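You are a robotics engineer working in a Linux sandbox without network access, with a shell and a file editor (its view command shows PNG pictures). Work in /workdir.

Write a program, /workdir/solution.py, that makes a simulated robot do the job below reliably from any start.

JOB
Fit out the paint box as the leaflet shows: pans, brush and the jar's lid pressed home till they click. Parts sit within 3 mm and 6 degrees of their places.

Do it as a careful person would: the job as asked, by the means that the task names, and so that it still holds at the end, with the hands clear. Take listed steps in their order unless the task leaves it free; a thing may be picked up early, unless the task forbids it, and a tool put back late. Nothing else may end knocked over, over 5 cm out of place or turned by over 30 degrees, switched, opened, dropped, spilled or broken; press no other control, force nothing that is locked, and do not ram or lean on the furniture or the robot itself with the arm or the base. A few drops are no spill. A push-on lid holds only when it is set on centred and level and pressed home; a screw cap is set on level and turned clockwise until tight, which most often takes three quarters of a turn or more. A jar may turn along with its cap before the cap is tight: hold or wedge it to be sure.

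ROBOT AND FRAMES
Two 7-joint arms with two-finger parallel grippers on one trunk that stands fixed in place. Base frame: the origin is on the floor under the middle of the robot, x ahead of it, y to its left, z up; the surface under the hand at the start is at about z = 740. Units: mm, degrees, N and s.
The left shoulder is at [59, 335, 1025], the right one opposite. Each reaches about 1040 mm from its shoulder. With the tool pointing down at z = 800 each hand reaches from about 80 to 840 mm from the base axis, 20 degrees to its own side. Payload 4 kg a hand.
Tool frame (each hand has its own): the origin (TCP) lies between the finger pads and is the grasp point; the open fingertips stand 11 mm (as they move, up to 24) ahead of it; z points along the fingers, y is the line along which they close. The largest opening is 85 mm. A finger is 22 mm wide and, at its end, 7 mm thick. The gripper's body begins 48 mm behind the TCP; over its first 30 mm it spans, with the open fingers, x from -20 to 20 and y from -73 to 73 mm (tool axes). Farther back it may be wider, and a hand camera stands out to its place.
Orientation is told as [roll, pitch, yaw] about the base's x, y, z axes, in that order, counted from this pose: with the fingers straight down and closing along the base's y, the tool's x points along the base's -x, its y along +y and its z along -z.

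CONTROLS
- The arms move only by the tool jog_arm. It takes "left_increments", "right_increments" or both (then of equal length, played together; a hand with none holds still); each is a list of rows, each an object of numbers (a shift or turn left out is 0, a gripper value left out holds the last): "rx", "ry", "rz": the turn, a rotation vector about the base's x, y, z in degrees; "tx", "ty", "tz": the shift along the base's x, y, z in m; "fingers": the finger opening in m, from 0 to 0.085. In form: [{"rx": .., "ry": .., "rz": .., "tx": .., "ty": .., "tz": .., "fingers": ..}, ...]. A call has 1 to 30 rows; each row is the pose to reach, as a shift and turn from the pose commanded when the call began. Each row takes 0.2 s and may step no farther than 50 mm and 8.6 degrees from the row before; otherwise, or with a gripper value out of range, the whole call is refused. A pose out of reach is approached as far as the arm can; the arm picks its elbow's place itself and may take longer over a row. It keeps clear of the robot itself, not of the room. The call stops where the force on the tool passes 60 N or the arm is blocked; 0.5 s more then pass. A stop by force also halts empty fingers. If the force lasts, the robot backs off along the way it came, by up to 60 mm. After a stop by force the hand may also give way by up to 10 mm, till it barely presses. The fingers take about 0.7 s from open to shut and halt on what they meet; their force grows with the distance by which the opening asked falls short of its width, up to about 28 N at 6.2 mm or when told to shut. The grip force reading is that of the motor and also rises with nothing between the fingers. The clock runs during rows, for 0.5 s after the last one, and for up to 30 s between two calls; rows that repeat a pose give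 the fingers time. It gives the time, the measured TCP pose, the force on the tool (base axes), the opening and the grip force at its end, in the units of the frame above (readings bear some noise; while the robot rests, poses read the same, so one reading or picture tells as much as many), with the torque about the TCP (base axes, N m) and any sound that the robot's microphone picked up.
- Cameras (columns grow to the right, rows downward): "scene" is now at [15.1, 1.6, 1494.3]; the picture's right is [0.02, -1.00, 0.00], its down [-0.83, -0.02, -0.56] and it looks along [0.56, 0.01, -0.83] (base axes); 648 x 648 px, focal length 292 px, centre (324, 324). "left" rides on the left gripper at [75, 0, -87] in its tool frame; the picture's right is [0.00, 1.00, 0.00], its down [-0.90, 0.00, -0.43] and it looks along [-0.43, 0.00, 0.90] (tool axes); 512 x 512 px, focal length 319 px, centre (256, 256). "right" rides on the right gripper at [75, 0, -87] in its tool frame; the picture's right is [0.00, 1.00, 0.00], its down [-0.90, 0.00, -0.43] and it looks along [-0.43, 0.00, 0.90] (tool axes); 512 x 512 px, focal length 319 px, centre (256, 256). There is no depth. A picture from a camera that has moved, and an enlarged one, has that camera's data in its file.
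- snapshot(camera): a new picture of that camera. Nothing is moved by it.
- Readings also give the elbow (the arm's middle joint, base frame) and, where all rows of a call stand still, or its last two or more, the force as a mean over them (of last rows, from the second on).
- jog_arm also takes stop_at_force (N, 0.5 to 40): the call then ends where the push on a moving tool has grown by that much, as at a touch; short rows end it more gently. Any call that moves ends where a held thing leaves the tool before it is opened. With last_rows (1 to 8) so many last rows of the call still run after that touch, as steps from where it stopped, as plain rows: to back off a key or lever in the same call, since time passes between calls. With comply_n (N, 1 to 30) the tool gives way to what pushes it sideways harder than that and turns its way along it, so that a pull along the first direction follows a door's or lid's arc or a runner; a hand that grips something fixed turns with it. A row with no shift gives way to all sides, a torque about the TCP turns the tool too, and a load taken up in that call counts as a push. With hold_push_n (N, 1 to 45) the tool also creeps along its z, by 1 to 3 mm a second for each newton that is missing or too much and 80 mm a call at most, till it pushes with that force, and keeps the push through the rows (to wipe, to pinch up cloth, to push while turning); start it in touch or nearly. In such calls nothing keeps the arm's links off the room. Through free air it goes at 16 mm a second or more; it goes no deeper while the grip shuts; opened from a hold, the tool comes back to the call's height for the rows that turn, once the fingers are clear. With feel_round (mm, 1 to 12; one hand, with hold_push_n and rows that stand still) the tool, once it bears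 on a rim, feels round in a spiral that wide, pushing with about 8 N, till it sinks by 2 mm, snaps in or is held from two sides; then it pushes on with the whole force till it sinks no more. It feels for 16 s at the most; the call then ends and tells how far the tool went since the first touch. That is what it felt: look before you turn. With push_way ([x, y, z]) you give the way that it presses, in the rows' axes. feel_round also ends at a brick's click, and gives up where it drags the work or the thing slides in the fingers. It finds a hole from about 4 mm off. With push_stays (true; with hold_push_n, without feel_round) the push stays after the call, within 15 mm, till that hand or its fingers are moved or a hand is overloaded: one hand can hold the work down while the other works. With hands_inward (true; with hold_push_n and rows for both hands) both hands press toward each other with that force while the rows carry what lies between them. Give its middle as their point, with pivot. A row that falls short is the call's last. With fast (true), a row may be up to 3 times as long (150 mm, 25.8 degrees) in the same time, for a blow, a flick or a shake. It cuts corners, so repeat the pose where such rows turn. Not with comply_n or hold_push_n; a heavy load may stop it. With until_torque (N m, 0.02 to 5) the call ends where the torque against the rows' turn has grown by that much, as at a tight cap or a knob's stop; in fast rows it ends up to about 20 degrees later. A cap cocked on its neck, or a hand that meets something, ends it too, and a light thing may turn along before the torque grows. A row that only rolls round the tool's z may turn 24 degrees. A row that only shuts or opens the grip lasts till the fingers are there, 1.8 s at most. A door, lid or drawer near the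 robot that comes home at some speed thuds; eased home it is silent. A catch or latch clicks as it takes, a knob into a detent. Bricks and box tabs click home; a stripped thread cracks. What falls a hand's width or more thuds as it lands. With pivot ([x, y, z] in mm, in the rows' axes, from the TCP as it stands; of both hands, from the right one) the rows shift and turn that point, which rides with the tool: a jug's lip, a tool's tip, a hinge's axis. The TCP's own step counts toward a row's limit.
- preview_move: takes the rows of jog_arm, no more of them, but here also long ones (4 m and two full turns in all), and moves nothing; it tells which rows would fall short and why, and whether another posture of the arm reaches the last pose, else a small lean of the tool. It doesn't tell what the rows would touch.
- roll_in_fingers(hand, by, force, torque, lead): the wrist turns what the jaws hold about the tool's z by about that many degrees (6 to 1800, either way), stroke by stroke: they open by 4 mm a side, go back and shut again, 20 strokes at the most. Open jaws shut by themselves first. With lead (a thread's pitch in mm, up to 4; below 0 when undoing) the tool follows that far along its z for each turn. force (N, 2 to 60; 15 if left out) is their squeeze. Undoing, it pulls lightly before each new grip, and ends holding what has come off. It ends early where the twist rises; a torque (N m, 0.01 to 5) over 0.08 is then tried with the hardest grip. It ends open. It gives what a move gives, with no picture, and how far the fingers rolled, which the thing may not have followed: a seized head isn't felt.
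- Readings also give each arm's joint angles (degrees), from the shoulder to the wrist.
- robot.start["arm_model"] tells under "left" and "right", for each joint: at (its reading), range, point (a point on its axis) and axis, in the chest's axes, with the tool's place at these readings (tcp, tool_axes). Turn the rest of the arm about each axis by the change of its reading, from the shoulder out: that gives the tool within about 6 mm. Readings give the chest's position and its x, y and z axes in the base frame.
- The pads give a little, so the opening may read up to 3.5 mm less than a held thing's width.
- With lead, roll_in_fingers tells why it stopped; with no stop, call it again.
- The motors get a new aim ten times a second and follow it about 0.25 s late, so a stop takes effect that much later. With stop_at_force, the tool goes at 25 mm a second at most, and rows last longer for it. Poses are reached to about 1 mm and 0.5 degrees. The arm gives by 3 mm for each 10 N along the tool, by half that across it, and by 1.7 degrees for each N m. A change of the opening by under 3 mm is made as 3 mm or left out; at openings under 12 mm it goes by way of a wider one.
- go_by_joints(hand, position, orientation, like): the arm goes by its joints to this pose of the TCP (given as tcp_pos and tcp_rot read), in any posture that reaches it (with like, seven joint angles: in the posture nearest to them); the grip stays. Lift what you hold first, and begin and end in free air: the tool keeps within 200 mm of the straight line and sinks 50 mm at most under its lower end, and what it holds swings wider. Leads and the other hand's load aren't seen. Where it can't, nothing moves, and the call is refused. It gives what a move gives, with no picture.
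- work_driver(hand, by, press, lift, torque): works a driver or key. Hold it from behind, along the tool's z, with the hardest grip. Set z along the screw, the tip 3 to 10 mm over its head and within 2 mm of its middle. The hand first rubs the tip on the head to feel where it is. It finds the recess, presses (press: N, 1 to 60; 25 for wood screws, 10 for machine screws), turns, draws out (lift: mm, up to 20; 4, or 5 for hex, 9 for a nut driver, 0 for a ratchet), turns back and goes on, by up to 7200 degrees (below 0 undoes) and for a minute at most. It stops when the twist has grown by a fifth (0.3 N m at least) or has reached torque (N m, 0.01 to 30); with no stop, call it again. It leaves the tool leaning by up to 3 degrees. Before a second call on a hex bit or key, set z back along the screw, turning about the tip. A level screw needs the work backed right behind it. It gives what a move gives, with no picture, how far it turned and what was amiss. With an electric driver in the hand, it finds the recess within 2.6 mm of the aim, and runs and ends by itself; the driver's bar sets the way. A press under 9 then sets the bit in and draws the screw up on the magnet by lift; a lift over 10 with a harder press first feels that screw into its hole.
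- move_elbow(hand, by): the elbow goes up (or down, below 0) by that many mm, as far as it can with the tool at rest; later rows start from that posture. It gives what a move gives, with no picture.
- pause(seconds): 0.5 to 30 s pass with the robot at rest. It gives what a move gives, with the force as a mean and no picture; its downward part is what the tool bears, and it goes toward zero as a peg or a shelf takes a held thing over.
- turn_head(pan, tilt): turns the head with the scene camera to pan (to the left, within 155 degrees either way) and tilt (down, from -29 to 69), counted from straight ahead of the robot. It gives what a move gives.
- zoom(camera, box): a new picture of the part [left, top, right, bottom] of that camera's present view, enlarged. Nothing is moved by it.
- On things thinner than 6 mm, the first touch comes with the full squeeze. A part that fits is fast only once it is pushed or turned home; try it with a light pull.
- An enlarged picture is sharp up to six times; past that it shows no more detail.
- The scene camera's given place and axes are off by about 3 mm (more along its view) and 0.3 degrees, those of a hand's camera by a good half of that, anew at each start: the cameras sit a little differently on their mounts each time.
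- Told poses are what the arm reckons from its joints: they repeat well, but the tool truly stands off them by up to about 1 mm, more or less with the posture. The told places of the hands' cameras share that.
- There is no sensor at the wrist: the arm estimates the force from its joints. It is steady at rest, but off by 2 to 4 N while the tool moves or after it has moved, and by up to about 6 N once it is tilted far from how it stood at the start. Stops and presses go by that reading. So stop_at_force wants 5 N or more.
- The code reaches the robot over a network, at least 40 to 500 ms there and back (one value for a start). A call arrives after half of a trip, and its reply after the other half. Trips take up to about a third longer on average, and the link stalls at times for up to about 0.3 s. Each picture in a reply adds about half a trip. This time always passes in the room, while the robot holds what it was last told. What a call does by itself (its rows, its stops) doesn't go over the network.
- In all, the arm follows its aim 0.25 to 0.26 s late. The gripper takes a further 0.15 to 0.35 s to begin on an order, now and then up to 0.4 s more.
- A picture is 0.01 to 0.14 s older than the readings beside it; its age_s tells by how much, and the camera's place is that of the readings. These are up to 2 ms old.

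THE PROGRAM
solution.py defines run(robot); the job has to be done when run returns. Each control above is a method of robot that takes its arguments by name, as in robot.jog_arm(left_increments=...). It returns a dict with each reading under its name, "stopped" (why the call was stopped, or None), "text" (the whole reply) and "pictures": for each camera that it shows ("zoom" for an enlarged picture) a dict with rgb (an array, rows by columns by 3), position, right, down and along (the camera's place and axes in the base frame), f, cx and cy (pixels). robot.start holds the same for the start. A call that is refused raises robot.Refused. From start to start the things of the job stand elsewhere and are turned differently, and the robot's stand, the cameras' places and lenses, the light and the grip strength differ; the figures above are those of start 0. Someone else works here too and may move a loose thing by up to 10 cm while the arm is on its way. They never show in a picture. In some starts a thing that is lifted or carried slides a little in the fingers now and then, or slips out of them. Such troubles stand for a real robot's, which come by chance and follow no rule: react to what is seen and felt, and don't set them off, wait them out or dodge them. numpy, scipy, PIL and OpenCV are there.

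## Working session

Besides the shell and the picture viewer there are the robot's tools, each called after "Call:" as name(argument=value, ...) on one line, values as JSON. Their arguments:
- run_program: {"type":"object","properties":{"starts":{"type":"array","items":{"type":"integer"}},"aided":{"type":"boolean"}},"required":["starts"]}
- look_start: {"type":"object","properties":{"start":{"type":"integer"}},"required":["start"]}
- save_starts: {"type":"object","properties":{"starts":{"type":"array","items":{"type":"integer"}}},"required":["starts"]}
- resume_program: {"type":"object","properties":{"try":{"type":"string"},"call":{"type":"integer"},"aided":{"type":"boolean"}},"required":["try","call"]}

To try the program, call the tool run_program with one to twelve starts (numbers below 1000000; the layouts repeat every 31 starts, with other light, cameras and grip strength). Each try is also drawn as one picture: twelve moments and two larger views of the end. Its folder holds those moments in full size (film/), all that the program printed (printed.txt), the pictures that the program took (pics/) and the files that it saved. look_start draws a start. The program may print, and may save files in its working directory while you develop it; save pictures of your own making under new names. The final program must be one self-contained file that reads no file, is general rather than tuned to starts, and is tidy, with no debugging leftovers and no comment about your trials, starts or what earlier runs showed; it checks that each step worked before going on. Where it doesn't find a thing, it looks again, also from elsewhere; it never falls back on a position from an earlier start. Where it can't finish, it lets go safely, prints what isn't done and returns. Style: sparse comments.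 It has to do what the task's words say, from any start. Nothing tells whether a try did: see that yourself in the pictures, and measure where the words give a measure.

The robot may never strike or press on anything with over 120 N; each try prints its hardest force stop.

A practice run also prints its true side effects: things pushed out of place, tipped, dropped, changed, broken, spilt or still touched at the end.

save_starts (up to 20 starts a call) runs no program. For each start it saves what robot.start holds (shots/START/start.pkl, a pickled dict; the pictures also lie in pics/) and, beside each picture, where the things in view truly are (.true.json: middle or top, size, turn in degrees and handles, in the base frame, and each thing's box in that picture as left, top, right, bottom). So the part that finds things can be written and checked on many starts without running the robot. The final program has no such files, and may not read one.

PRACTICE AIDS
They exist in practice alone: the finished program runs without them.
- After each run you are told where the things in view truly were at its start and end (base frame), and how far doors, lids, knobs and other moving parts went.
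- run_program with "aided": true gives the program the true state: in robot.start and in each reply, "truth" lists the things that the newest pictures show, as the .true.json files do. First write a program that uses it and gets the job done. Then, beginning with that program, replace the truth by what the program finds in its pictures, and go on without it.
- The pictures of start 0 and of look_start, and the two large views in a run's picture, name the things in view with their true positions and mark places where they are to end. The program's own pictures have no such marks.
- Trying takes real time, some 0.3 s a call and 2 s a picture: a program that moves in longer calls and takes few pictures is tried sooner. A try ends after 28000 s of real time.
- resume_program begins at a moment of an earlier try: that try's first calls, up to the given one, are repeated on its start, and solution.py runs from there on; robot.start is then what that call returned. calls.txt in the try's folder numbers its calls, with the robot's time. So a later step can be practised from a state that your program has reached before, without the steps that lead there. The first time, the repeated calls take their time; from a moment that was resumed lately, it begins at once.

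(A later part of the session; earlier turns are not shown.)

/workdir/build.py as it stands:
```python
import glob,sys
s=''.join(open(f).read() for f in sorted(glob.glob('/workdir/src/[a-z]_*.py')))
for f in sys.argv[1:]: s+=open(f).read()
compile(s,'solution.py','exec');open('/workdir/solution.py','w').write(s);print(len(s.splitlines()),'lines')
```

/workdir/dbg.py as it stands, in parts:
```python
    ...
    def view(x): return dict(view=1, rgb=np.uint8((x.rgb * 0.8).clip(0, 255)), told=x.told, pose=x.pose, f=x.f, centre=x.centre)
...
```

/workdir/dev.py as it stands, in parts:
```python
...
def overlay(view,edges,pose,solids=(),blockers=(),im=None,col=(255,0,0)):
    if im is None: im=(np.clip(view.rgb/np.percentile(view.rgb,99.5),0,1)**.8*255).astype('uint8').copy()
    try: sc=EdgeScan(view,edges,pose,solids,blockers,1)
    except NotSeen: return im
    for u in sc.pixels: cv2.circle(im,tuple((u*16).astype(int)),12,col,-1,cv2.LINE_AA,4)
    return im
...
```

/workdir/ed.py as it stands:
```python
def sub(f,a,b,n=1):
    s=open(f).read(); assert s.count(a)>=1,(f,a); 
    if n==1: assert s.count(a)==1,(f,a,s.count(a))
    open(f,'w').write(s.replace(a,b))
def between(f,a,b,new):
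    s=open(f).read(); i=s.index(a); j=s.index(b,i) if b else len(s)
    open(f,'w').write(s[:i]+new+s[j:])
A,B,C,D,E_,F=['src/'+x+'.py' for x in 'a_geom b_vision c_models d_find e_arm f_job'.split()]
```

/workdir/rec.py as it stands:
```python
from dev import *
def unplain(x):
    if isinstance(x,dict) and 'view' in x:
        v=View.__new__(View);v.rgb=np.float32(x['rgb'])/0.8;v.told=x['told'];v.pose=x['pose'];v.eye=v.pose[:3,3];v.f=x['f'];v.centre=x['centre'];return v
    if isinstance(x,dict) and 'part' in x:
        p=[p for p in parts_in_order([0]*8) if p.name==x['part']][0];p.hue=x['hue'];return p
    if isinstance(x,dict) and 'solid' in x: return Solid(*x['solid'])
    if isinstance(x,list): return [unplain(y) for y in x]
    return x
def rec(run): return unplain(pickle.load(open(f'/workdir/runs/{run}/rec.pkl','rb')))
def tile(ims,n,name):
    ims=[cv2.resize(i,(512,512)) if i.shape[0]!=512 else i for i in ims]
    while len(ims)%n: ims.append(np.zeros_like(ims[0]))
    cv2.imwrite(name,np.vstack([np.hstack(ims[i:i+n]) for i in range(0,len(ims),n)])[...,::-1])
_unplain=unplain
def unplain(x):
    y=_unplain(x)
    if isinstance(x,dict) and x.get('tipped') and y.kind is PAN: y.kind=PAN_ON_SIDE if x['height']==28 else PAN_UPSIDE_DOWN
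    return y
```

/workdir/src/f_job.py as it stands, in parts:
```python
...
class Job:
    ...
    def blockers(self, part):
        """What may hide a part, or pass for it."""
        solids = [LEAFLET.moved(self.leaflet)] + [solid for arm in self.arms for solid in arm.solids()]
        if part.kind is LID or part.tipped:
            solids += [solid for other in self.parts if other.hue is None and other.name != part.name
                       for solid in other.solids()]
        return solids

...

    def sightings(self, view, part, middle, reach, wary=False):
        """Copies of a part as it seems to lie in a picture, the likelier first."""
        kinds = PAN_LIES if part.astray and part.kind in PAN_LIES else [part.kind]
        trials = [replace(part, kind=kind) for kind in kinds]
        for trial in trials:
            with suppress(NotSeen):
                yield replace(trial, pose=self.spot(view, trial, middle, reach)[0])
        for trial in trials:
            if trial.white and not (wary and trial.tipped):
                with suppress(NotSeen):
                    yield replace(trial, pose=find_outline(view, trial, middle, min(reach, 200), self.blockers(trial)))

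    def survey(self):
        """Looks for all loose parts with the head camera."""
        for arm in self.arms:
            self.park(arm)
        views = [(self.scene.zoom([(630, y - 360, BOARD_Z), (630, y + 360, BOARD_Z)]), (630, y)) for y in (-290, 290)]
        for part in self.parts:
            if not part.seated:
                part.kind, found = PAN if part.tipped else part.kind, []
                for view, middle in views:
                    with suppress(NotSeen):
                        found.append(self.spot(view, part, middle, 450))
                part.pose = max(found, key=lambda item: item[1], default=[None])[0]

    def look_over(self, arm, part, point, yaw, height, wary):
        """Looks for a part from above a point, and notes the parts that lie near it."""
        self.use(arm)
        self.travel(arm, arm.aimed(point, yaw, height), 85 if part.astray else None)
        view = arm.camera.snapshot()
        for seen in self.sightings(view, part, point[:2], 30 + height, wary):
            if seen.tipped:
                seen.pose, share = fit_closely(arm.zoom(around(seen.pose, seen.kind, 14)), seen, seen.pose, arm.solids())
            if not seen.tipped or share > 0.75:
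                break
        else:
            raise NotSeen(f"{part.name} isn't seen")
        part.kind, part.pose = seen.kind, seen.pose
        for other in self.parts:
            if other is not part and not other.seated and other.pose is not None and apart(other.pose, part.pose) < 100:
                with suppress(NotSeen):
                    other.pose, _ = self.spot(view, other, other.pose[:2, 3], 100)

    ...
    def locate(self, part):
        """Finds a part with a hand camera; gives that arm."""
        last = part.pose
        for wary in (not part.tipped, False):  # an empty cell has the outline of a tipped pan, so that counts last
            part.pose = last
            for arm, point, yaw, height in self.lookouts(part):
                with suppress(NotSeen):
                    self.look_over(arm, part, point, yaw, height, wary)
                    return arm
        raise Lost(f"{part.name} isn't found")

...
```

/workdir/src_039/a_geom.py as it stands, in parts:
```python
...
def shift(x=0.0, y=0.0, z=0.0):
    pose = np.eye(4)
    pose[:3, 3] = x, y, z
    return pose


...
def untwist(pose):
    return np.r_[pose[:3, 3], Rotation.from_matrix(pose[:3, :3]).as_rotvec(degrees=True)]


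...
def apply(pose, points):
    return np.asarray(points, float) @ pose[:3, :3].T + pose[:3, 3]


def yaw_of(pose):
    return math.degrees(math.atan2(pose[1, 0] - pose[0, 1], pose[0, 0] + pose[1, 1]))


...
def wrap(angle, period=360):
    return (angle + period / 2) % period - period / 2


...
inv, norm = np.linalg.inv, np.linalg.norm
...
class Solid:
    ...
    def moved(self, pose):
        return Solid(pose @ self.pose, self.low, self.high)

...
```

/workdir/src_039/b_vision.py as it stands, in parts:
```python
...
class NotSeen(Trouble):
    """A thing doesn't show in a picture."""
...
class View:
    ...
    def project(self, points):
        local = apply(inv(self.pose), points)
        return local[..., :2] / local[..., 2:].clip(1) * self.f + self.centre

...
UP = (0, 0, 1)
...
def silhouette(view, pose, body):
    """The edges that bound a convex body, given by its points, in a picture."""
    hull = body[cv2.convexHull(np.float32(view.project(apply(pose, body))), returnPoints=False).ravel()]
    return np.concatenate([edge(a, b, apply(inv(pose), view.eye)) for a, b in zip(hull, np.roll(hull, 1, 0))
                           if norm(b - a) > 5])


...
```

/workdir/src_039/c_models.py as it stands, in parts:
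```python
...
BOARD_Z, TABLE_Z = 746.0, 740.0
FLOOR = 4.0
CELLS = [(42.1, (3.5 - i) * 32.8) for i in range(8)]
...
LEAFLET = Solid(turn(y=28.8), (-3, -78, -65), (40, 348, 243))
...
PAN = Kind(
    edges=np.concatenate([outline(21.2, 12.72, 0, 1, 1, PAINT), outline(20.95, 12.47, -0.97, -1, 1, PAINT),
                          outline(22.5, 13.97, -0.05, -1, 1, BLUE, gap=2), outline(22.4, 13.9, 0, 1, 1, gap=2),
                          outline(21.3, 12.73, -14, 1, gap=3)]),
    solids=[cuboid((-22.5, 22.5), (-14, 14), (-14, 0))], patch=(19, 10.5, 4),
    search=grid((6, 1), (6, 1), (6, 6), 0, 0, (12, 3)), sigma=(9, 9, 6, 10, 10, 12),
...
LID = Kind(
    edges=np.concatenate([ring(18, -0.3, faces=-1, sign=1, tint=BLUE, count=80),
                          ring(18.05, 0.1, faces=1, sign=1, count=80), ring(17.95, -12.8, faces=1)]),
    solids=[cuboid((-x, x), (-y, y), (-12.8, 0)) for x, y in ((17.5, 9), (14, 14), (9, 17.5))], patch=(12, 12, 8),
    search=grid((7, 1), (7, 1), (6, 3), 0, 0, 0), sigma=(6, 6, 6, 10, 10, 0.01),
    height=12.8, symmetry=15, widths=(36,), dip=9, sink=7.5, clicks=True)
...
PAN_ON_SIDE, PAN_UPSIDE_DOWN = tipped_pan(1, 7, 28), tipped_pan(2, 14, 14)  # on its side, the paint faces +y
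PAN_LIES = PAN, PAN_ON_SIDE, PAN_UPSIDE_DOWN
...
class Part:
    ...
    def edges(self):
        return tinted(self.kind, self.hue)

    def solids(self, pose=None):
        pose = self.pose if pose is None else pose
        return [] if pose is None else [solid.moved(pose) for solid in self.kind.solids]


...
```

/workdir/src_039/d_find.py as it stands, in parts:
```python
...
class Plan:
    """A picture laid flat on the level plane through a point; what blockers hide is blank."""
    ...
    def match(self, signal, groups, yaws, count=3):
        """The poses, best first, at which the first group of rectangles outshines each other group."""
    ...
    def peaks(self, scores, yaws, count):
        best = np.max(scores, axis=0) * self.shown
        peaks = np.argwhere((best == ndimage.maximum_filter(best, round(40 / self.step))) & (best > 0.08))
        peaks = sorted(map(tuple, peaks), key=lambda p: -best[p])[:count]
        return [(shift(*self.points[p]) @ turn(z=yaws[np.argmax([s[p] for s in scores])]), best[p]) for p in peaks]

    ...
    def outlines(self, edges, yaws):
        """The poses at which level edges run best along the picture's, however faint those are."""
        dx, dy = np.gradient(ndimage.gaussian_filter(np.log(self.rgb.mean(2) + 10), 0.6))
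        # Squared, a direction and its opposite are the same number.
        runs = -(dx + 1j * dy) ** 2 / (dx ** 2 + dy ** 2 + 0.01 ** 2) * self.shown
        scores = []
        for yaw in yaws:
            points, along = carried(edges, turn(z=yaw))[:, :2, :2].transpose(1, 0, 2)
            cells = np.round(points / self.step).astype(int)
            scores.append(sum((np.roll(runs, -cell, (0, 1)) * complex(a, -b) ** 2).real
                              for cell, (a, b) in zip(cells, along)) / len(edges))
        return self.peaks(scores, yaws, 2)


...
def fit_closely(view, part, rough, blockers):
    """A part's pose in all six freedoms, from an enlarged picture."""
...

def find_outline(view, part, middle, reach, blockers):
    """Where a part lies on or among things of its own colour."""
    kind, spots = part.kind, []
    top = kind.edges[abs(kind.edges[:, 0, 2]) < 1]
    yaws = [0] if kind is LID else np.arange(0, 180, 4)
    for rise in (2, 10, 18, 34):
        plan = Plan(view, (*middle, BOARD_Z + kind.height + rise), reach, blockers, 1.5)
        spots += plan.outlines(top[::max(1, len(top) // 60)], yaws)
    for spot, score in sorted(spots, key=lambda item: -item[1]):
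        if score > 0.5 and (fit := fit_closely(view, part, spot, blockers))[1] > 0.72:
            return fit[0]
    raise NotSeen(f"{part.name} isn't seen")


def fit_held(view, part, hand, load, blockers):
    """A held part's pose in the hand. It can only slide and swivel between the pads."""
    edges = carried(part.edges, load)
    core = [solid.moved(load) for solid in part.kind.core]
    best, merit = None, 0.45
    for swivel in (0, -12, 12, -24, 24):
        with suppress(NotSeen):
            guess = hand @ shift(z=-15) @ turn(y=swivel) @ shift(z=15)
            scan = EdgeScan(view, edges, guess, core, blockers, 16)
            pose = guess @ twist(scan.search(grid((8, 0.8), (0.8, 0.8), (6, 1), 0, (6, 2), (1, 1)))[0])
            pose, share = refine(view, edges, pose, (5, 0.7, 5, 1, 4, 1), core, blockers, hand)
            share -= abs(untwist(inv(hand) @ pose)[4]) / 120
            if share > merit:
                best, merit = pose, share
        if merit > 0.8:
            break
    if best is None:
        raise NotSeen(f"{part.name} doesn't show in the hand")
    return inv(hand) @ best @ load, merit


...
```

```bash
cd /workdir; export OMP_NUM_THREADS=1; cp -r src src_042; cat > e1.py <<'EOF'
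from ed import *
sub(D,'''        return self.peaks(scores, yaws, 2)
''','''        return self.peaks(scores, yaws, 12)
''')
between(D,'def find_outline(','def fit_held(','''def find_outline(view, part, middle, reach, blockers, box=None):
    """Where a part lies on or among things of its own colour; given a box, its cells aren't taken for the part."""
    def on_a_cell(pose):
        if box is None:
            return False
        pose = inv(box) @ pose
        ray = apply(inv(box), view.eye) - pose[:3, 3]
        x = pose[0, 3] + ray[0] / ray[2] * (FLOOR + PAN.height - pose[2, 3])
        return abs(x - CELLS[0][0]) < 20 and abs(wrap(yaw_of(pose), 180)) < 12

    kind, spots = part.kind, []
    top = kind.edges[abs(kind.edges[:, 0, 2]) < 1]
    yaws = [0] if kind is LID else np.arange(0, 180, 4)
    for rise in (2, 10, 18, 34):
        plan = Plan(view, (*middle, BOARD_Z + kind.height + rise), reach, blockers, 1.5)
        spots += [item for item in plan.outlines(top[::max(1, len(top) // 60)], yaws) if not on_a_cell(item[0])][:2]
    for spot, score in sorted(spots, key=lambda item: -item[1]):
        if score > 0.5 and (fit := fit_closely(view, part, spot, blockers))[1] > 0.72 and not on_a_cell(fit[0]):
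            return fit[0]
    raise NotSeen(f"{part.name} isn't seen")


''')
between(F,'    def sightings(','    def survey(','''    def sightings(self, view, part, middle, reach, leeway=2):
        """Copies of a part as it seems to lie in a picture, the likelier first.

        A bare outline passes for a tipped pan with a leeway of 1, and one that may be an empty cell's with 2.
        """
        kinds = PAN_LIES if part.astray and part.kind in PAN_LIES else [part.kind]
        trials = [replace(part, kind=kind) for kind in kinds]
        for trial in trials:
            with suppress(NotSeen):
                yield replace(trial, pose=self.spot(view, trial, middle, reach)[0])
        for trial in trials:
            if trial.white and (leeway or not trial.tipped):
                box = self.box if trial.tipped and leeway < 2 else None
                with suppress(NotSeen):
                    yield replace(trial, pose=find_outline(view, trial, middle, min(reach, 200), self.blockers(trial), box))

''')
sub(F,'def look_over(self, arm, part, point, yaw, height, wary):','def look_over(self, arm, part, point, yaw, height, leeway):')
sub(F,'30 + height, wary):','30 + height, leeway):')
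sub(F,'''        for wary in (not part.tipped, False):  # an empty cell has the outline of a tipped pan, so that counts last
''','''        for leeway in range(part.tipped, 3):
''')
sub(F,'self.look_over(arm, part, point, yaw, height, wary)','self.look_over(arm, part, point, yaw, height, leeway)')
EOF
python3 e1.py
cat > t25.py <<'EOF'
from rec import *
import sys,re,time
for run,box in (('042_start1',shift(642.3,-39.6,746)),('042_start21',shift(642.2,60.5,746))):
    R=rec(run); L=open(f'runs/{run}/log.txt').read().split('\n')
    a=next(i for i,l in enumerate(L) if l.startswith('DROP pan 3')); b=next(i for i,l in enumerate(L) if l.startswith('GAVE UP pan 3'))
    ns=[int(m[1]) for l in L[a:b] if (m:=re.match(r'  #(\d+)',l))]
    print(run,L[a],ns[0],ns[-1])
    for n,name,args,r,truth in R:
        if ns[0]<=n<=ns[-1] and args[0].f<340 and len(args[0].rgb)==512:
            v=args[0]; mid=(v.eye+v.pose[:3,2]*(760-v.eye[2])/v.pose[2,2])[:2]
            print(n,name,v.eye,mid,[ (t['centre'],t['tilt']) for t in truth or [] if t['name']=='paint pan' and t['tilt']>30])
EOF
python3 t25.py
```

```text
042_start1 DROP pan 3 over box [575.43 -62.54 770.97   0.01  -0.    87.28] 202 394
205 find_part [639.71 -85.5  987.65] [531.08 -79.59] [([580.0, -63.0, 761.0], 161)]
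207 find_part [ 528.19 -150.81 1078.35] [605.52 -20.64] [([580.0, -63.0, 761.0], 161)]
213 find_part [761.74 -72.35 973.23] [ 818.05 -160.09] [([580.0, -63.0, 761.0], 161)]
216 find_part [ 802.26 -116.42 1073.88] [ 764.1  -164.99] [([580.0, -63.0, 761.0], 161)]
223 find_part [ 495.64    6.24 1052.94] [472.43 143.79] [([580.0, -63.0, 761.0], 161)]
225 find_part [ 496.33  227.26 1053.35] [472.5  364.28] [([580.0, -63.0, 761.0], 161)]
227 find_part [ 495.83  446.56 1052.84] [471.76 583.55] [([580.0, -63.0, 761.0], 161)]
229 find_part [ 696.27   14.64 1054.5 ] [692.36 145.01] [([580.0, -63.0, 761.0], 161)]
233 find_part [ 714.34  226.44 1052.06] [692.6  364.35] [([580.0, -63.0, 761.0], 161)]
235 find_part [ 716.73  445.64 1052.64] [692.66 584.73] [([580.0, -63.0, 761.0], 161)]
238 find_part [ 491.38   -4.92 1053.6 ] [ 465.41 -145.53] [([580.0, -63.0, 761.0], 161)]
241 find_part [ 492.89 -223.92 1052.8 ] [ 466.74 -362.2 ] [([580.0, -63.0, 761.0], 161)]
245 find_part [ 492.29 -444.52 1052.9 ] [ 466.15 -582.73] [([580.0, -63.0, 761.0], 161)]
247 find_part [ 691.4   -12.52 1054.57] [ 687.36 -144.95] [([580.0, -63.0, 761.0], 161)]
251 find_part [ 711.98 -224.12 1053.6 ] [ 687.13 -363.31] [([580.0, -63.0, 761.0], 161)]
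255 find_part [ 712.79 -445.82 1052.9 ] [ 687.1  -584.76] [([580.0, -63.0, 761.0], 161)]
257 find_part [761.24 -72.96 974.02] [ 819.09 -161.44] [([580.0, -63.0, 761.0], 161)]
261 find_part [ 801.86 -114.31 1073.58] [ 764.82 -163.31] [([580.0, -63.0, 761.0], 161)]
275 find_part [695.34 -45.78 992.4 ] [ 694.63 -156.91] [([580.0, -63.0, 761.0], 161)]
287 find_part [672.67  20.03 998.57] [687.28 -86.09] [([580.0, -63.0, 761.0], 161)]
305 find_part [670.66  45.53 983.87] [683.75 -55.1 ] [([580.0, -63.0, 761.0], 161)]
322 find_part [669.75  46.82 984.68] [683.97 -51.95] [([580.0, -63.0, 761.0], 161)]
340 find_part [673.56  46.83 993.88] [688.34 -55.5 ] [([580.0, -63.0, 761.0], 161)]
346 find_part [ 715.34   -3.61 1087.57] [624.59 -57.92] [([580.0, -63.0, 761.0], 161)]
355 find_part [ 495.63    6.55 1053.24] [471.65 145.5 ] [([580.0, -63.0, 761.0], 161)]
357 find_part [ 496.03  225.25 1052.54] [471.98 364.23] [([580.0, -63.0, 761.0], 161)]
359 find_part [ 495.14  446.46 1052.66] [472.49 583.62] [([580.0, -63.0, 761.0], 161)]
361 find_part [ 695.97   13.94 1055.3 ] [692.07 143.25] [([580.0, -63.0, 761.0], 161)]
377 find_part [642.69  15.41 986.05] [643.02 122.8 ] [([580.0, -63.0, 761.0], 161)]
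381 find_part [ 705.02   54.89 1076.14] [575.87 130.16] [([580.0, -63.0, 761.0], 161)]
042_start21 DROP pan 3 over box [628.32 170.75 772.92  -0.02   0.01 130.59] 204 365
208 find_part [582.62 140.06 988.87] [665.8  211.06] [([626.0, 167.0, 760.0], 173)]
211 find_part [ 701.63  150.53 1080.06] [571.67 226.06] [([626.0, 167.0, 760.0], 173)]
217 find_part [ 492.64    6.55 1051.97] [469.47 144.35] [([626.0, 167.0, 760.0], 173)]
219 find_part [ 493.04  228.75 1052.07] [468.74 366.57] [([626.0, 167.0, 760.0], 173)]
221 find_part [ 492.64  447.15 1052.07] [468.12 584.54] [([626.0, 167.0, 760.0], 173)]
223 find_part [ 692.33   14.22 1053.12] [686.28 144.05] [([626.0, 167.0, 760.0], 173)]
226 find_part [ 712.95  229.43 1052.55] [689.83 363.77] [([626.0, 167.0, 760.0], 173)]
229 find_part [ 712.75  447.75 1051.37] [689.73 585.64] [([626.0, 167.0, 760.0], 173)]
232 find_part [ 493.26   -7.52 1051.5 ] [ 468.07 -143.77] [([626.0, 167.0, 760.0], 173)]
234 find_part [ 491.96 -224.91 1050.5 ] [ 468.01 -359.36] [([626.0, 167.0, 760.0], 173)]
238 find_part [ 492.47 -447.51 1051.1 ] [ 468.53 -581.67] [([626.0, 167.0, 760.0], 173)]
240 find_part [ 691.84  -11.86 1052.56] [ 688.01 -140.12] [([626.0, 167.0, 760.0], 173)]
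244 find_part [ 713.46 -227.99 1051.11] [ 688.34 -360.26] [([626.0, 167.0, 760.0], 173)]
248 find_part [ 711.18 -446.51 1051.7 ] [ 689.11 -581.77] [([626.0, 167.0, 760.0], 173)]
251 find_part [582.32 139.15 988.87] [665.95 209.76] [([626.0, 167.0, 760.0], 173)]
255 find_part [ 702.13  151.13 1080.26] [571.57 226.85] [([626.0, 167.0, 760.0], 173)]
267 find_part [ 677.28  -18.07 1001.43] [691.77  89.47] [([626.0, 167.0, 760.0], 173)]
279 find_part [688.49   5.26 995.06] [688.39 115.75] [([626.0, 167.0, 760.0], 173)]
291 find_part [674.18 -62.28 999.32] [688.81  42.52] [([626.0, 167.0, 760.0], 173)]
305 find_part [684.26  18.47 981.4 ] [683.3  -85.06] [([626.0, 167.0, 760.0], 173)]
319 find_part [682.12  50.34 993.06] [696.17 -51.15] [([626.0, 167.0, 760.0], 173)]
337 find_part [688.89   1.68 994.78] [687.86 115.38] [([626.0, 167.0, 760.0], 173)]
350 find_part [679.01  48.42 987.36] [692.55 -51.57] [([626.0, 167.0, 760.0], 173)]
```

```bash
cd /workdir; export OMP_NUM_THREADS=1; cat > t25.py <<'EOF'
from rec import *
import sys,re,time
ims=[]
for run,box,ns in (('042_start1',shift(642.3,-39.6,746),(205,207,223,238,247,275,346)),('042_start21',shift(642.2,60.5,746),(208,211,217,223,226))):
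    R=rec(run)
    for n,name,args,r,truth in R:
        if n in ns:
            v=args[0]; part=replace(args[1],kind=PAN_UPSIDE_DOWN); mid,reach,bl=args[2:5]
            tr=[t['centre'] for t in truth or [] if t['name']=='paint pan' and t['tilt']>30][0]
            t0=time.time()
            try: p=find_outline(v,part,mid,min(reach,200),bl[:-1] if args[1].white else bl,box); s=untwist(p)
            except NotSeen: p=None; s='-'
            print(run,n,mid,tr,s,f'{time.time()-t0:.1f}s',flush=True)
            im=(np.clip(v.rgb/np.percentile(v.rgb,99.5),0,1)**.8*255).astype('uint8').copy()
            if p is not None: overlay(v,silhouette(v,p,part.kind.body),p,im=im)
            cv2.circle(im,tuple(v.project(np.array(tr,float)).astype(int)),3,(0,255,0),-1)
            ims.append(im)
tile(ims,4,'v/t25.png')
EOF
python3 t25.py
```

```text
042_start1 205 [563.81 -85.1 ] [580.0, -63.0, 761.0] [580.82 -64.24 769.06  11.16   6.56  87.22] 3.1s
042_start1 207 [563.81 -85.1 ] [580.0, -63.0, 761.0] [581.88 -63.37 769.19   7.37  11.68  86.95] 5.1s
042_start1 223 [480.  80.] [580.0, -63.0, 761.0] - 23.4s
042_start1 238 [480. -80.] [580.0, -63.0, 761.0] [582.4  -62.56 768.55  18.27  17.66  86.98] 6.0s
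042_start1 247 [700. -80.] [580.0, -63.0, 761.0] [581.03 -64.55 765.96  19.57   7.98  85.53] 5.5s
042_start1 275 [ 696.44 -121.98] [580.0, -63.0, 761.0] [582.   -63.14 768.17  14.12  13.09  87.21] 4.3s
042_start1 346 [688.03 -22.49] [580.0, -63.0, 761.0] [580.41 -63.36 763.91   9.14  23.98  88.81] 6.1s
042_start21 208 [638.84 187.25] [626.0, 167.0, 760.0] [626.57 167.01 767.42   6.73  -5.98 128.48] 4.1s
042_start21 211 [638.84 187.25] [626.0, 167.0, 760.0] [625.28 166.65 765.19   6.93 -12.91 127.43] 11.0s
042_start21 217 [480.  80.] [626.0, 167.0, 760.0] [626.33 165.86 769.26   6.18  -4.94 128.29] 7.6s
042_start21 223 [700.  80.] [626.0, 167.0, 760.0] [621.24 177.82 756.62 -14.31  -0.33 125.99] 8.0s
042_start21 226 [700. 300.] [626.0, 167.0, 760.0] - 26.3s
```

View /workdir/v/t25.png

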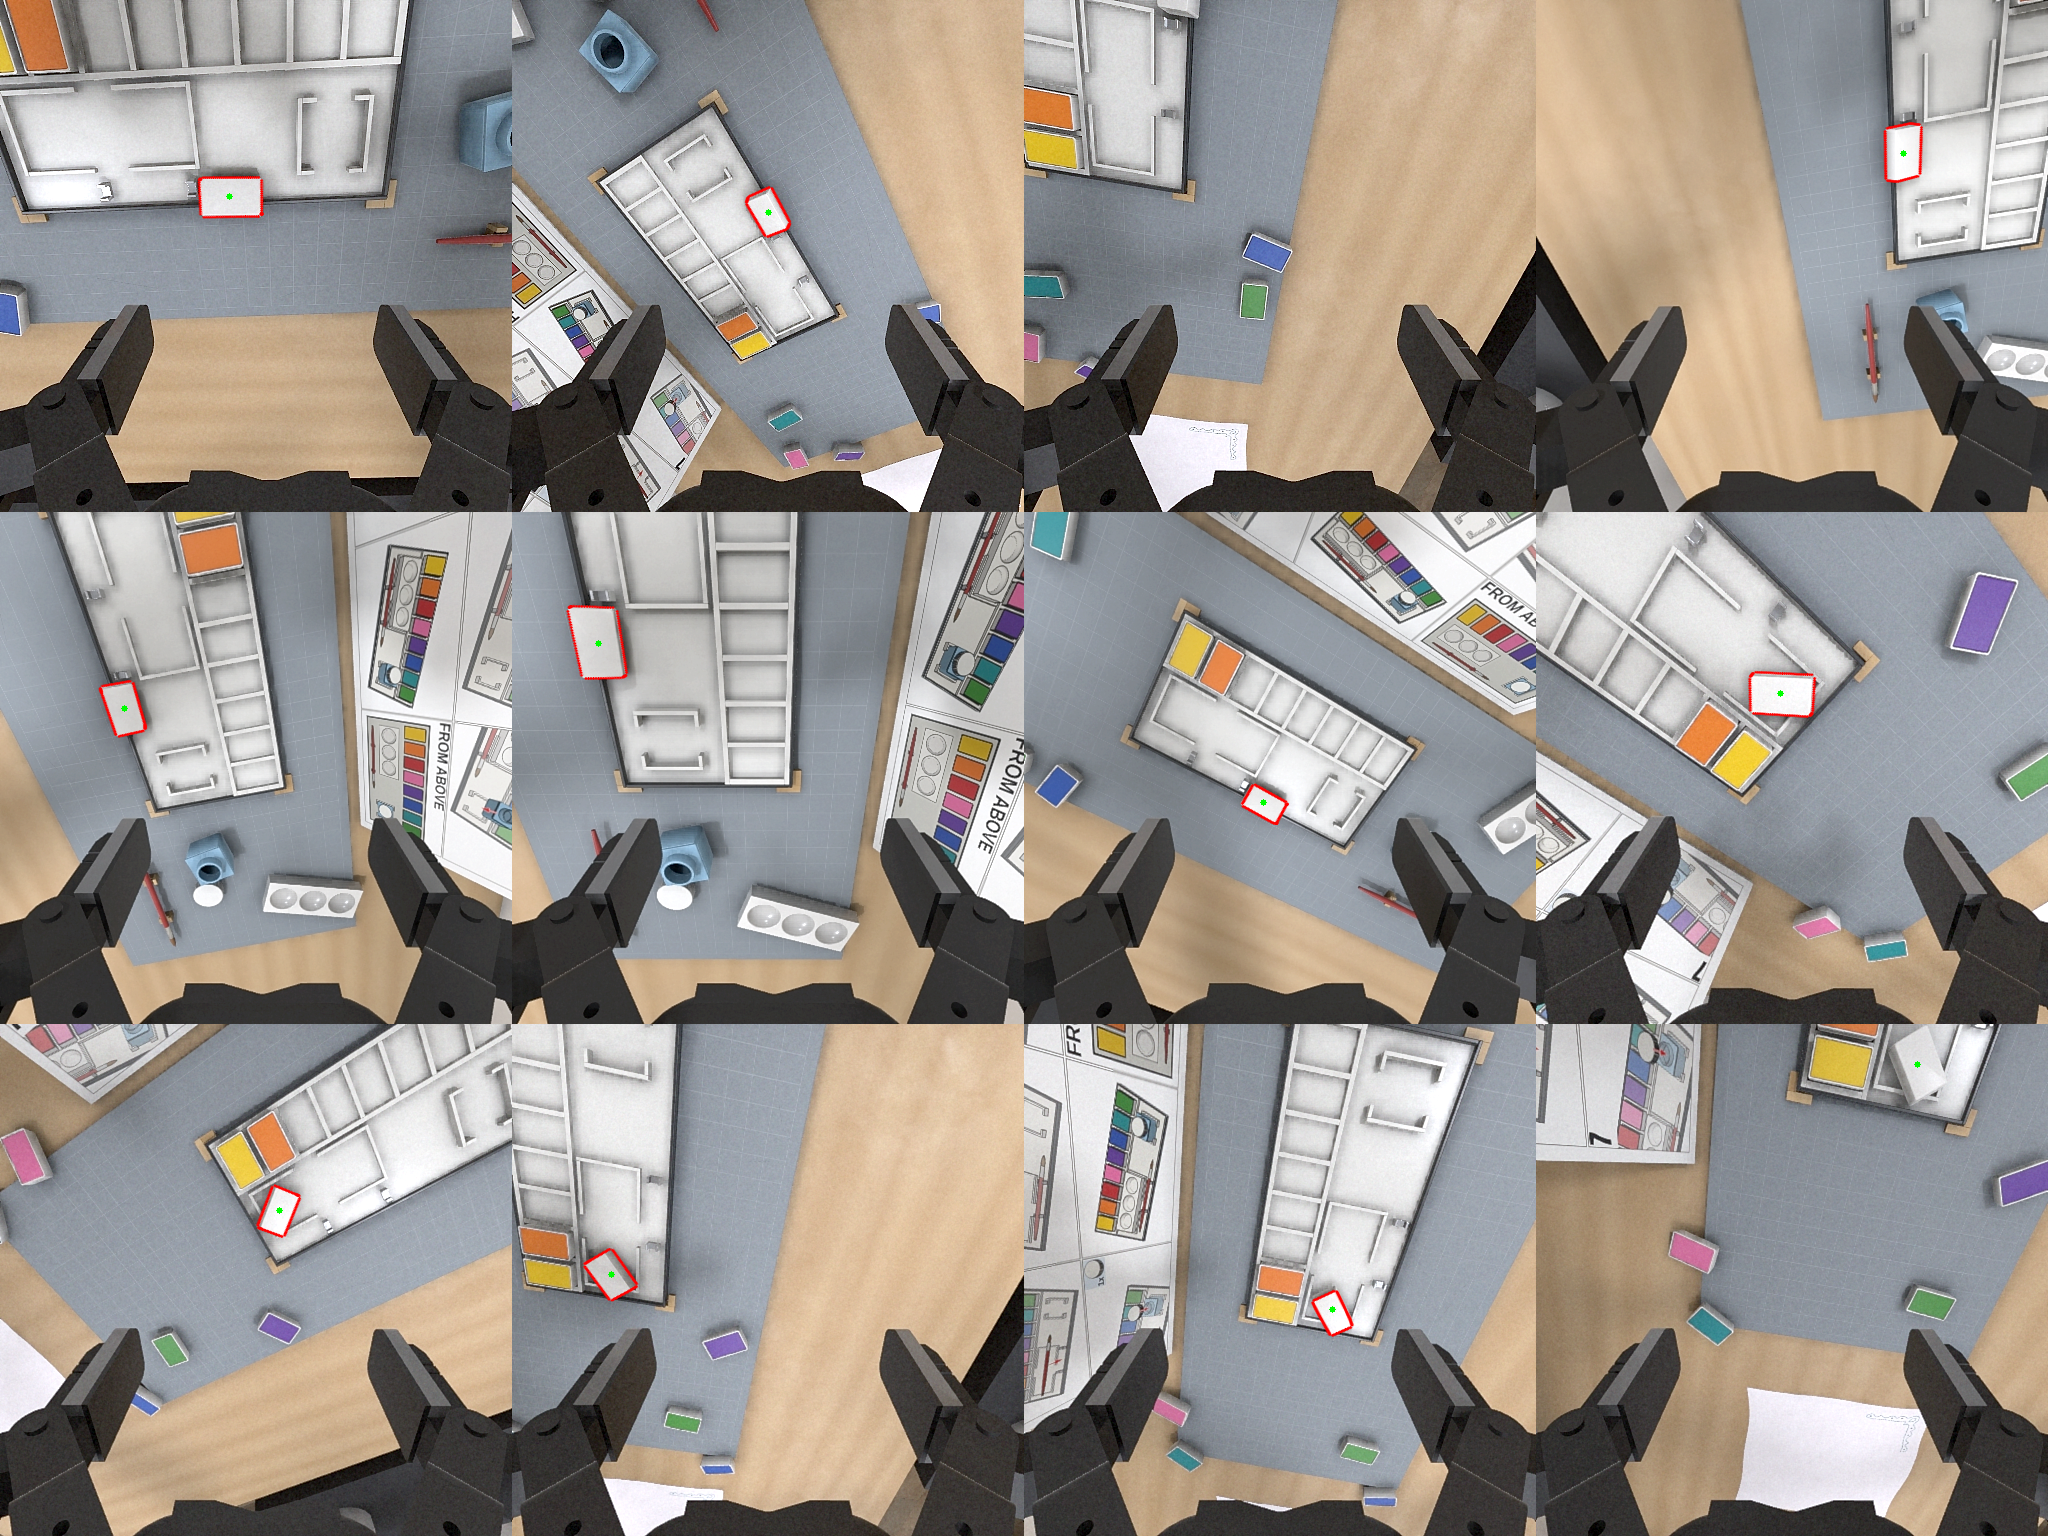

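```bash
cd /workdir; sed -n 405,460p runs/042_start1/log.txt | cut -c1-170; grep leaflet runs/042_start1/log.txt
```

```text
DROP pan 3 over box [575.43 -62.54 770.97   0.01  -0.    87.28]
  #202 t544 l n1  [575.9, -62.9, 787.0] [-0.1, 0.0, 177.6] F [-2.0, -1.1, -0.3] op 59.1  
  #203 t546 l n3  [576.0, -63.1, 831.5] [-0.1, 0.0, 177.6] F [1.0, 0.4, -1.1] op 59.1  
approach ['pan 3']
  #204 t548 l n3  [564.8, -85.1, 901.6] [-0.1, 0.1, 177.6] F [0.2, 0.4, 0.2] op 85.1  
  #205 snapshot {'camera': 'left'} 
  find_part !! pan 3 isn't seen
  find_part !! pan 3 isn't seen
  find_part !! pan 3 isn't seen
  #206 t555 l n17  [563.5, -84.7, 991.5] [-0.1, 0.1, 59.8] F [0.4, 0.3, -0.6] op 85.1  
  #207 snapshot {'camera': 'left'} 
  find_part pan 3 [ 821.04 -132.98  759.1     0.      0.     89.63] s0.19 0.6s
  plan right lean 16.0 tcp [ 0.   11.91 17.26] w45 op61 yaw -180 spot [ 514.25   -0.12 -179.94] 1.1s
  #208 t562 l n18  [419.8, 499.1, 950.9] [0.2, -0.3, 90.0] F [-0.5, 0.4, -0.3] op 85.1  
  #209 t566 r n16  [797.5, -133.2, 819.4] [0.3, 15.9, 179.6] F [-0.2, -0.5, 1.2] op 60.7  
  #210 zoom {'camera': 'right', 'box': [184, 177, 329, 322]} 
  fit_closely pan 3 [ 812.37 -128.62  735.98   14.41   15.65   89.15] q0.51 truth [685.0, 42.0, 757.0] y90.0 t0 err [ 125.08 -170.72  -27.63] 3.7s
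  find_part !! pan 3 isn't seen
  find_part !! pan 3 isn't seen
  find_part !! pan 3 isn't seen
  fit_closely pan 3 T28 None q0.00  3.6s
  fit_closely pan 3 T28 [ 821.41 -140.06  798.32    3.47  -10.9    89.96] q0.36 truth [685.0, 42.0, 757.0] y90.0 t0 err [ 137.55 -179.84   27.54] 3.6s
  fit_closely pan 3 T28 None q0.00  4.1s
  fit_closely pan 3 T28 [ 799.93 -141.95  773.08    8.4     5.4    89.43] q0.37 truth [685.0, 42.0, 757.0] y90.0 t0 err [ 112.79 -183.48    2.26] 4.2s
  fit_closely pan 3 T28 [ 798.3  -126.23  769.3     4.84   -3.98   88.05] q0.22 truth [685.0, 42.0, 757.0] y90.0 t0 err [ 113.19 -166.85   -1.63] 2.9s
  find_outline !! pan 3 isn't seen
  fit_closely pan 3 T14 [ 817.92 -136.01  774.26    9.08   11.64   89.74] q0.50 truth [685.0, 42.0, 757.0] y90.0 t0 err [ 131.32 -178.21   10.44] 3.5s
  fit_closely pan 3 T14 [ 822.16 -139.33  793.15  -15.11  -40.95   81.81] q0.28 truth [685.0, 42.0, 757.0] y90.0 t0 err [ 141.31 -179.62   30.77] 3.1s
  fit_closely pan 3 T14 [ 814.86 -128.42  763.52   -0.56   18.5    91.47] q0.47 truth [685.0, 42.0, 757.0] y90.0 t0 err [ 128.52 -171.91   -0.19] 3.6s
  fit_closely pan 3 T14 [ 815.16 -129.17  764.14   10.92   14.59   89.69] q0.38 truth [685.0, 42.0, 757.0] y90.0 t0 err [ 128.21 -171.46    0.43] 3.4s
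  find_outline !! pan 3 isn't seen
  approach !! pan 3 isn't where it was
recover []
  #211 t599 r n2  [784.7, -132.5, 862.7] [0.2, 16.1, 179.7] F [-0.4, 0.4, -0.6] op 60.7  
approach ['pan 3']
  #212 t602 r n14  [786.2, -142.1, 885.5] [15.3, 4.1, -89.4] F [-0.7, 1.2, 0.6] op 84.9  
  #213 snapshot {'camera': 'right'} 
  find_part !! pan 3 isn't seen
  find_part pan 3 T28 [ 861.73 -288.67  778.9     0.      0.    133.1 ] s0.30 0.5s
  #214 zoom {'camera': 'right', 'box': [252, 331, 354, 433]} 
  fit_closely pan 3 T28 [ 848.98 -267.28  789.95   10.38   26.83  131.23] q0.41 truth [580.0, -63.0, 761.0] y178.0 t161 err [ 265.19 -208.15   16.04] 4.0s
  find_part !! pan 3 isn't seen
  #215 t611 r n9  [762.9, -149.9, 969.6] [4.5, 15.4, -149.7] F [0.5, 0.0, 1.4] op 84.9  
  #216 snapshot {'camera': 'right'} 
  find_part !! pan 3 isn't seen
  find_part pan 3 T28 [814.78 -93.75 766.9    0.     0.   -51.89] s0.37 1.1s
  #217 zoom {'camera': 'right', 'box': [163, 122, 265, 224]} 
  fit_closely pan 3 T28 [813.38 -91.   782.17   0.08   1.3  -60.14] q0.20 truth [685.0, 42.0, 757.0] y90.0 t0 err [ 128.13 -132.83   11.17] 3.1s
  find_part pan 3 T14 [812.82  62.25 759.09   0.     0.    80.39] s0.26 0.7s
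  #218 zoom {'camera': 'right', 'box': [0, 27, 117, 144]} 
  fit_closely pan 3 T14 [809.41  58.5  761.08  -4.56  -0.38  90.15] q0.23 truth [686.0, 75.0, 757.0] y90.0 t0 err [123.79 -16.82  -2.9 ] 2.3s
survey []
  #219 t624 r n15  [420.5, -498.7, 949.9] [-0.1, 0.0, -89.8] F [0.8, 1.2, 0.7] op 84.9  
  #220 zoom {'camera': 'scene', 'box': [304, 242, 497, 435]} 
  #221 zoom {'camera': 'scene', 'box': [148, 242, 341, 435]} 
  find_part !! pan 3 isn't seen
  begin leaflet [ 847.36 -168.38  790.09   -0.04   -1.21    0.03] mid [888.5  -33.31 868.89] 125.8s
```

```bash
cd /workdir; export OMP_NUM_THREADS=1; python3 - <<'EOF'
from ed import *
sub(F,'''        solids = [LEAFLET.moved(self.leaflet)] + [solid for arm in self.arms for solid in arm.solids()]''','''        solids = [LEAFLET.moved(shift(x=-15) @ self.leaflet)] + [solid for arm in self.arms for solid in arm.solids()]''')
EOF
cat > over.py <<'EOF'

TIP, INBOX = (lambda part: part.name in ("pan 3", "pan 6")), 1.0
EOF
python3 build.py dbg.py tip.py over.py
```

```text
1682 lines
```

Call:
run_program(starts=[1,21,8,25], aided=true)

```text
start 1: the program ran to its end; ended at 1058 s after 387 calls; force stops 0; side effects: none; picture: runs/043_start1/film.png
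truly, at the start (base frame, mm): mixing dish middle [726.0, -340.0, 754.0], turned 160.0 degrees; water jar middle [617.0, -246.0, 765.0], turned 12.0 degrees; paint pan middle [750.0, 35.0, 753.0], turned 3.0 degrees; paint pan middle [723.0, 137.0, 753.0], turned 33.0 degrees; paint pan middle [524.0, 9.0, 753.0], turned -24.0 degrees; paint pan middle [746.0, 311.0, 753.0], turned 171.0 degrees; paint pan middle [670.0, 346.0, 752.0], turned 50.0 degrees; paint pan middle [485.0, 144.0, 753.0], turned -105.0 degrees; paint pan middle [718.0, 223.0, 753.0], turned -83.0 degrees; paint pan middle [491.0, 204.0, 753.0], turned 3.0 degrees; jar lid middle [600.0, -303.0, 752.0], turned -84.0 degrees; travel brush middle [537.0, -300.0, 758.0], turned -90.0 degrees; paint parts board middle [623.0, -40.0, 749.0], turned -90.0 degrees; teal stitched napkin middle [586.0, 552.0, 741.0], its own corners [[718.0, 431.0, 741.0], [709.0, 675.0, 742.0], [462.0, 668.0, 741.0], [471.0, 424.0, 743.0]], 100% lying open; paint box middle [643.0, -40.0, 753.0], turned -90.0 degrees
truly, at the end (base frame, mm): mixing dish middle [726.0, -340.0, 754.0], turned 160.0 degrees; water jar middle [617.0, -246.0, 765.0], turned 12.0 degrees; paint pan middle [686.0, 75.0, 757.0], turned -90.0 degrees; paint pan middle [686.0, 42.0, 757.0], turned 90.0 degrees; paint pan middle [686.0, 9.0, 757.0], turned -90.0 degrees; paint pan middle [686.0, -24.0, 757.0], turned 90.0 degrees; paint pan middle [686.0, -57.0, 757.0], turned -90.0 degrees; paint pan middle [686.0, -90.0, 757.0], turned -90.0 degrees; paint pan middle [686.0, -123.0, 757.0], turned -90.0 degrees; paint pan middle [686.0, -156.0, 757.0], turned -90.0 degrees; jar lid middle [600.0, -303.0, 752.0], turned -84.0 degrees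; travel brush middle [538.0, -300.0, 758.0], turned -90.0 degrees; teal stitched napkin middle [586.0, 552.0, 741.0], its own corners [[718.0, 431.0, 741.0], [709.0, 675.0, 742.0], [462.0, 668.0, 741.0], [471.0, 424.0, 743.0]], 100% lying open
The paint box is fitted out.
calls 387 t 1057.8

start 21: the program ran to its end; ended at 951 s after 410 calls; force stops 0; side effects: none; picture: runs/043_start21/film.png
truly, at the start (base frame, mm): mixing dish middle [798.0, -250.0, 752.0], turned 76.0 degrees; water jar middle [614.0, -119.0, 765.0], turned -11.0 degrees; paint pan middle [634.0, 245.0, 753.0], turned 43.0 degrees; paint pan middle [765.0, 167.0, 753.0], turned -168.0 degrees; paint pan middle [524.0, 169.0, 753.0], turned -42.0 degrees; paint pan middle [790.0, 352.0, 752.0], turned -101.0 degrees; paint pan middle [502.0, 233.0, 753.0], turned 121.0 degrees; paint pan middle [486.0, 453.0, 751.0], turned 110.0 degrees; paint pan middle [768.0, 434.0, 753.0], turned 55.0 degrees; paint pan middle [541.0, 365.0, 753.0], turned 84.0 degrees; jar lid middle [644.0, -302.0, 752.0], turned -97.0 degrees; travel brush middle [537.0, -200.0, 758.0], turned -90.0 degrees; paint parts board middle [623.0, 60.0, 749.0], turned -90.0 degrees; paint box middle [643.0, 60.0, 753.0], turned -90.0 degrees
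truly, at the end (base frame, mm): mixing dish middle [798.0, -250.0, 752.0], turned 76.0 degrees; water jar middle [614.0, -119.0, 765.0], turned -11.0 degrees; paint pan middle [686.0, 175.0, 757.0], turned 90.0 degrees; paint pan middle [686.0, 142.0, 757.0], turned 90.0 degrees; paint pan middle [686.0, 109.0, 757.0], turned -90.0 degrees; paint pan middle [686.0, 76.0, 757.0], turned 90.0 degrees; paint pan middle [686.0, 43.0, 757.0], turned 90.0 degrees; paint pan middle [686.0, 10.0, 757.0], turned 90.0 degrees; paint pan middle [686.0, -23.0, 757.0], turned -90.0 degrees; paint pan middle [686.0, -56.0, 757.0], turned 90.0 degrees; jar lid middle [644.0, -302.0, 752.0], turned -97.0 degrees; travel brush middle [538.0, -200.0, 758.0], turned -90.0 degrees; teal stitched napkin middle [586.0, 652.0, 741.0], its own corners [[718.0, 531.0, 741.0], [709.0, 775.0, 742.0], [462.0, 768.0, 741.0], [471.0, 524.0, 743.0]], 100% lying open
pan 3: pan 3 isn't where it was
The paint box is fitted out.
calls 410 t 950.5

start 8: the program ran to its end; ended at 1086 s after 395 calls; force stops 0; side effects: none; picture: runs/043_start8/film.png
truly, at the start (base frame, mm): mixing dish middle [732.0, -215.0, 754.0], turned 89.0 degrees; water jar middle [643.0, -198.0, 765.0], turned 166.0 degrees; paint pan middle [755.0, 189.0, 753.0], turned 157.0 degrees; paint pan middle [759.0, 85.0, 753.0], turned 147.0 degrees; paint pan middle [538.0, -43.0, 753.0], turned -6.0 degrees; paint pan middle [724.0, 373.0, 753.0], turned 83.0 degrees; paint pan middle [467.0, 167.0, 753.0], turned 41.0 degrees; paint pan middle [578.0, 316.0, 753.0], turned -157.0 degrees; paint pan middle [756.0, 303.0, 753.0], turned 57.0 degrees; paint pan middle [465.0, 264.0, 753.0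], turned -52.0 degrees; jar lid middle [588.0, -363.0, 752.0], turned 69.0 degrees; travel brush middle [537.0, -250.0, 758.0], turned -90.0 degrees; paint parts board middle [623.0, 10.0, 749.0], turned -90.0 degrees; paint box middle [643.0, 10.0, 753.0], turned -90.0 degrees; paint box leaflet middle [900.0, 19.0, 873.0], turned -91.0 degrees
truly, at the end (base frame, mm): mixing dish middle [732.0, -215.0, 754.0], turned 89.0 degrees; water jar middle [643.0, -198.0, 765.0], turned 166.0 degrees; paint pan middle [686.0, 125.0, 757.0], turned 90.0 degrees; paint pan middle [686.0, 92.0, 757.0], turned 90.0 degrees; paint pan middle [686.0, 59.0, 757.0], turned -90.0 degrees; paint pan middle [686.0, 26.0, 757.0], turned 90.0 degrees; paint pan middle [686.0, -7.0, 757.0], turned 90.0 degrees; paint pan middle [686.0, -40.0, 757.0], turned 90.0 degrees; paint pan middle [686.0, -73.0, 757.0], turned -90.0 degrees; paint pan middle [686.0, -106.0, 757.0], turned -90.0 degrees; jar lid middle [588.0, -363.0, 752.0], turned 69.0 degrees; travel brush middle [538.0, -250.0, 758.0], turned -90.0 degrees; teal stitched napkin middle [586.0, 602.0, 741.0], its own corners [[718.0, 481.0, 741.0], [709.0, 725.0, 742.0], [462.0, 718.0, 741.0], [471.0, 474.0, 743.0]], 100% lying open
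The paint box is fitted out.
calls 395 t 1086.0

start 25: the program ran to its end; ended at 1068 s after 408 calls; force stops 0; side effects: none; picture: runs/043_start25/film.png
truly, at the start (base frame, mm): mixing dish middle [768.0, -245.0, 754.0], turned -94.0 degrees; water jar middle [659.0, -205.0, 765.0], turned -138.0 degrees; paint pan middle [674.0, 198.0, 753.0], turned 47.0 degrees; paint pan middle [768.0, 211.0, 753.0], turned -96.0 degrees; paint pan middle [537.0, 329.0, 753.0], turned -50.0 degrees; paint pan middle [773.0, 360.0, 753.0], turned 137.0 degrees; paint pan middle [533.0, 444.0, 747.0], turned 79.0 degrees; paint pan middle [690.0, 422.0, 747.0], turned 168.0 degrees; paint pan middle [850.0, 341.0, 750.0], turned 11.0 degrees; paint pan middle [541.0, 392.0, 753.0], turned 115.0 degrees; jar lid middle [695.0, -317.0, 752.0], turned -43.0 degrees; travel brush middle [587.0, -250.0, 758.0], turned -90.0 degrees; teal stitched napkin middle [636.0, 602.0, 741.0], its own corners [[768.0, 480.0, 741.0], [759.0, 724.0, 742.0], [513.0, 718.0, 741.0], [521.0, 474.0, 743.0]], 100% lying open; paint parts board middle [673.0, 10.0, 749.0], turned -90.0 degrees; paint box middle [693.0, 10.0, 753.0], turned -90.0 degrees
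truly, at the end (base frame, mm): mixing dish middle [768.0, -245.0, 754.0], turned -94.0 degrees; water jar middle [659.0, -205.0, 765.0], turned -138.0 degrees; paint pan middle [736.0, 125.0, 757.0], turned 90.0 degrees; paint pan middle [736.0, 92.0, 757.0], turned -90.0 degrees; paint pan middle [736.0, 59.0, 757.0], turned -90.0 degrees; paint pan middle [736.0, 26.0, 757.0], turned 90.0 degrees; paint pan middle [736.0, -7.0, 757.0], turned 90.0 degrees; paint pan middle [736.0, -40.0, 757.0], turned 90.0 degrees; paint pan middle [736.0, -73.0, 757.0], turned -90.0 degrees; paint pan middle [736.0, -106.0, 757.0], turned 90.0 degrees; jar lid middle [695.0, -317.0, 752.0], turned -43.0 degrees; travel brush middle [587.0, -250.0, 758.0], turned -90.0 degrees; teal stitched napkin middle [636.0, 602.0, 741.0], its own corners [[768.0, 480.0, 741.0], [759.0, 724.0, 742.0], [513.0, 718.0, 741.0], [521.0, 474.0, 743.0]], 100% lying open
pan 7: pan 7 isn't where it was
The paint box is fitted out.
calls 408 t 1067.9
```

```bash
cd /workdir; for s in 1 21 8 25; do echo == $s; grep -E "DROP|GAVE|TIP F|take !!|^stand_up|^push_along|^drag_along" runs/043_start$s/log.txt | cut -c1-100; done; python3 scan.py 043 | cut -c1-300
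```

```text
== 1
stand_up ['right', 'pan 3']
DROP pan 3 over box [580.39  24.45 776.94   0.    -0.   -50.01]
stand_up ['right', 'pan 3']
stand_up ['left', 'pan 6']
DROP pan 6 over box [681.81  22.27 781.12  -0.02  -0.02 166.43]
stand_up ['right', 'pan 6']
== 21
stand_up ['right', 'pan 3']
DROP pan 3 over box [631.06 181.63 772.97  -0.    -0.    45.21]
stand_up ['right', 'pan 3']
stand_up ['right', 'pan 6']
DROP pan 6 over box [609.41  46.84 772.11   0.01   0.01  85.75]
stand_up ['right', 'pan 6']
== 8
stand_up ['right', 'pan 3']
DROP pan 3 over box [619.22  25.86 772.92   0.    -0.   -39.45]
stand_up ['right', 'pan 3']
stand_up ['right', 'pan 6']
DROP pan 6 over box [653.51  -5.12 780.95   0.01  -0.   -48.19]
stand_up ['right', 'pan 6']
== 25
stand_up ['left', 'pan 3']
DROP pan 3 over box [ 637.08  -26.22  770.97   -0.01    0.01 -168.57]
stand_up ['right', 'pan 3']
stand_up ['right', 'pan 6']
DROP pan 6 over box [656.32 -46.29 777.07  -0.     0.    -8.4 ]
stand_up ['right', 'pan 6']
043_start1 {'pan 3': 6, 'pan 6': 5} stand_up; find pan 3 T28 0.18; close pan 3 T28 q0.53; close pan 3 T28 q0.38; close pan 3 T28 q0.16; close pan 3 T28 q0.40; close pan 3 T28 q0.02; close pan 3 T14 q0.11; close pan 3 T28 q0.13; close pan 3 T14 q0.15; close pan 3 T28 q0.05; close pan 3 T14 q0.06; fin
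043_start21 {'pan 3': 6, 'pan 6': 6} stand_up; close pan 3 T28 q0.38; close pan 3 T28 q0.35; find pan 3 T28 0.19; close pan 3 T28 q0.31; close pan 3 T28 q0.12; close pan 3 T14 q0.13; close pan 3 T28 q0.13; close pan 3 T14 q0.09; close pan 3 T28 q0.12; close pan 3 T14 q0.08; close pan 3 T28 q0.32; cl
043_start25 {'pan 3': 5, 'pan 6': 6} stand_up; close pan 3 T28 q0.10; find pan 3 T14 0.17; close pan 3 T14 q0.40; close pan 3 T28 q0.09; close pan 3 T14 q0.15; close pan 3 T28 q0.20; close pan 3 T14 q0.29; close pan 3 T28 q0.66; close pan 3 T28 q0.56; close pan 3 T28 q0.47; close pan 3 T28 q0.46; st
043_start8 {'pan 3': 6, 'pan 6': 6} stand_up; close pan 3 T28 q0.18; close pan 3 T14 q0.49; close pan 3 T28 q0.29; find pan 3 T28 0.18; close pan 3 T28 q0.24; close pan 3 T28 q0.10; close pan 3 T14 q0.04; close pan 3 T28 q0.50; close pan 3 T28 q0.07; close pan 3 T14 q0.07; close pan 3 T28 q0.09; clo
```

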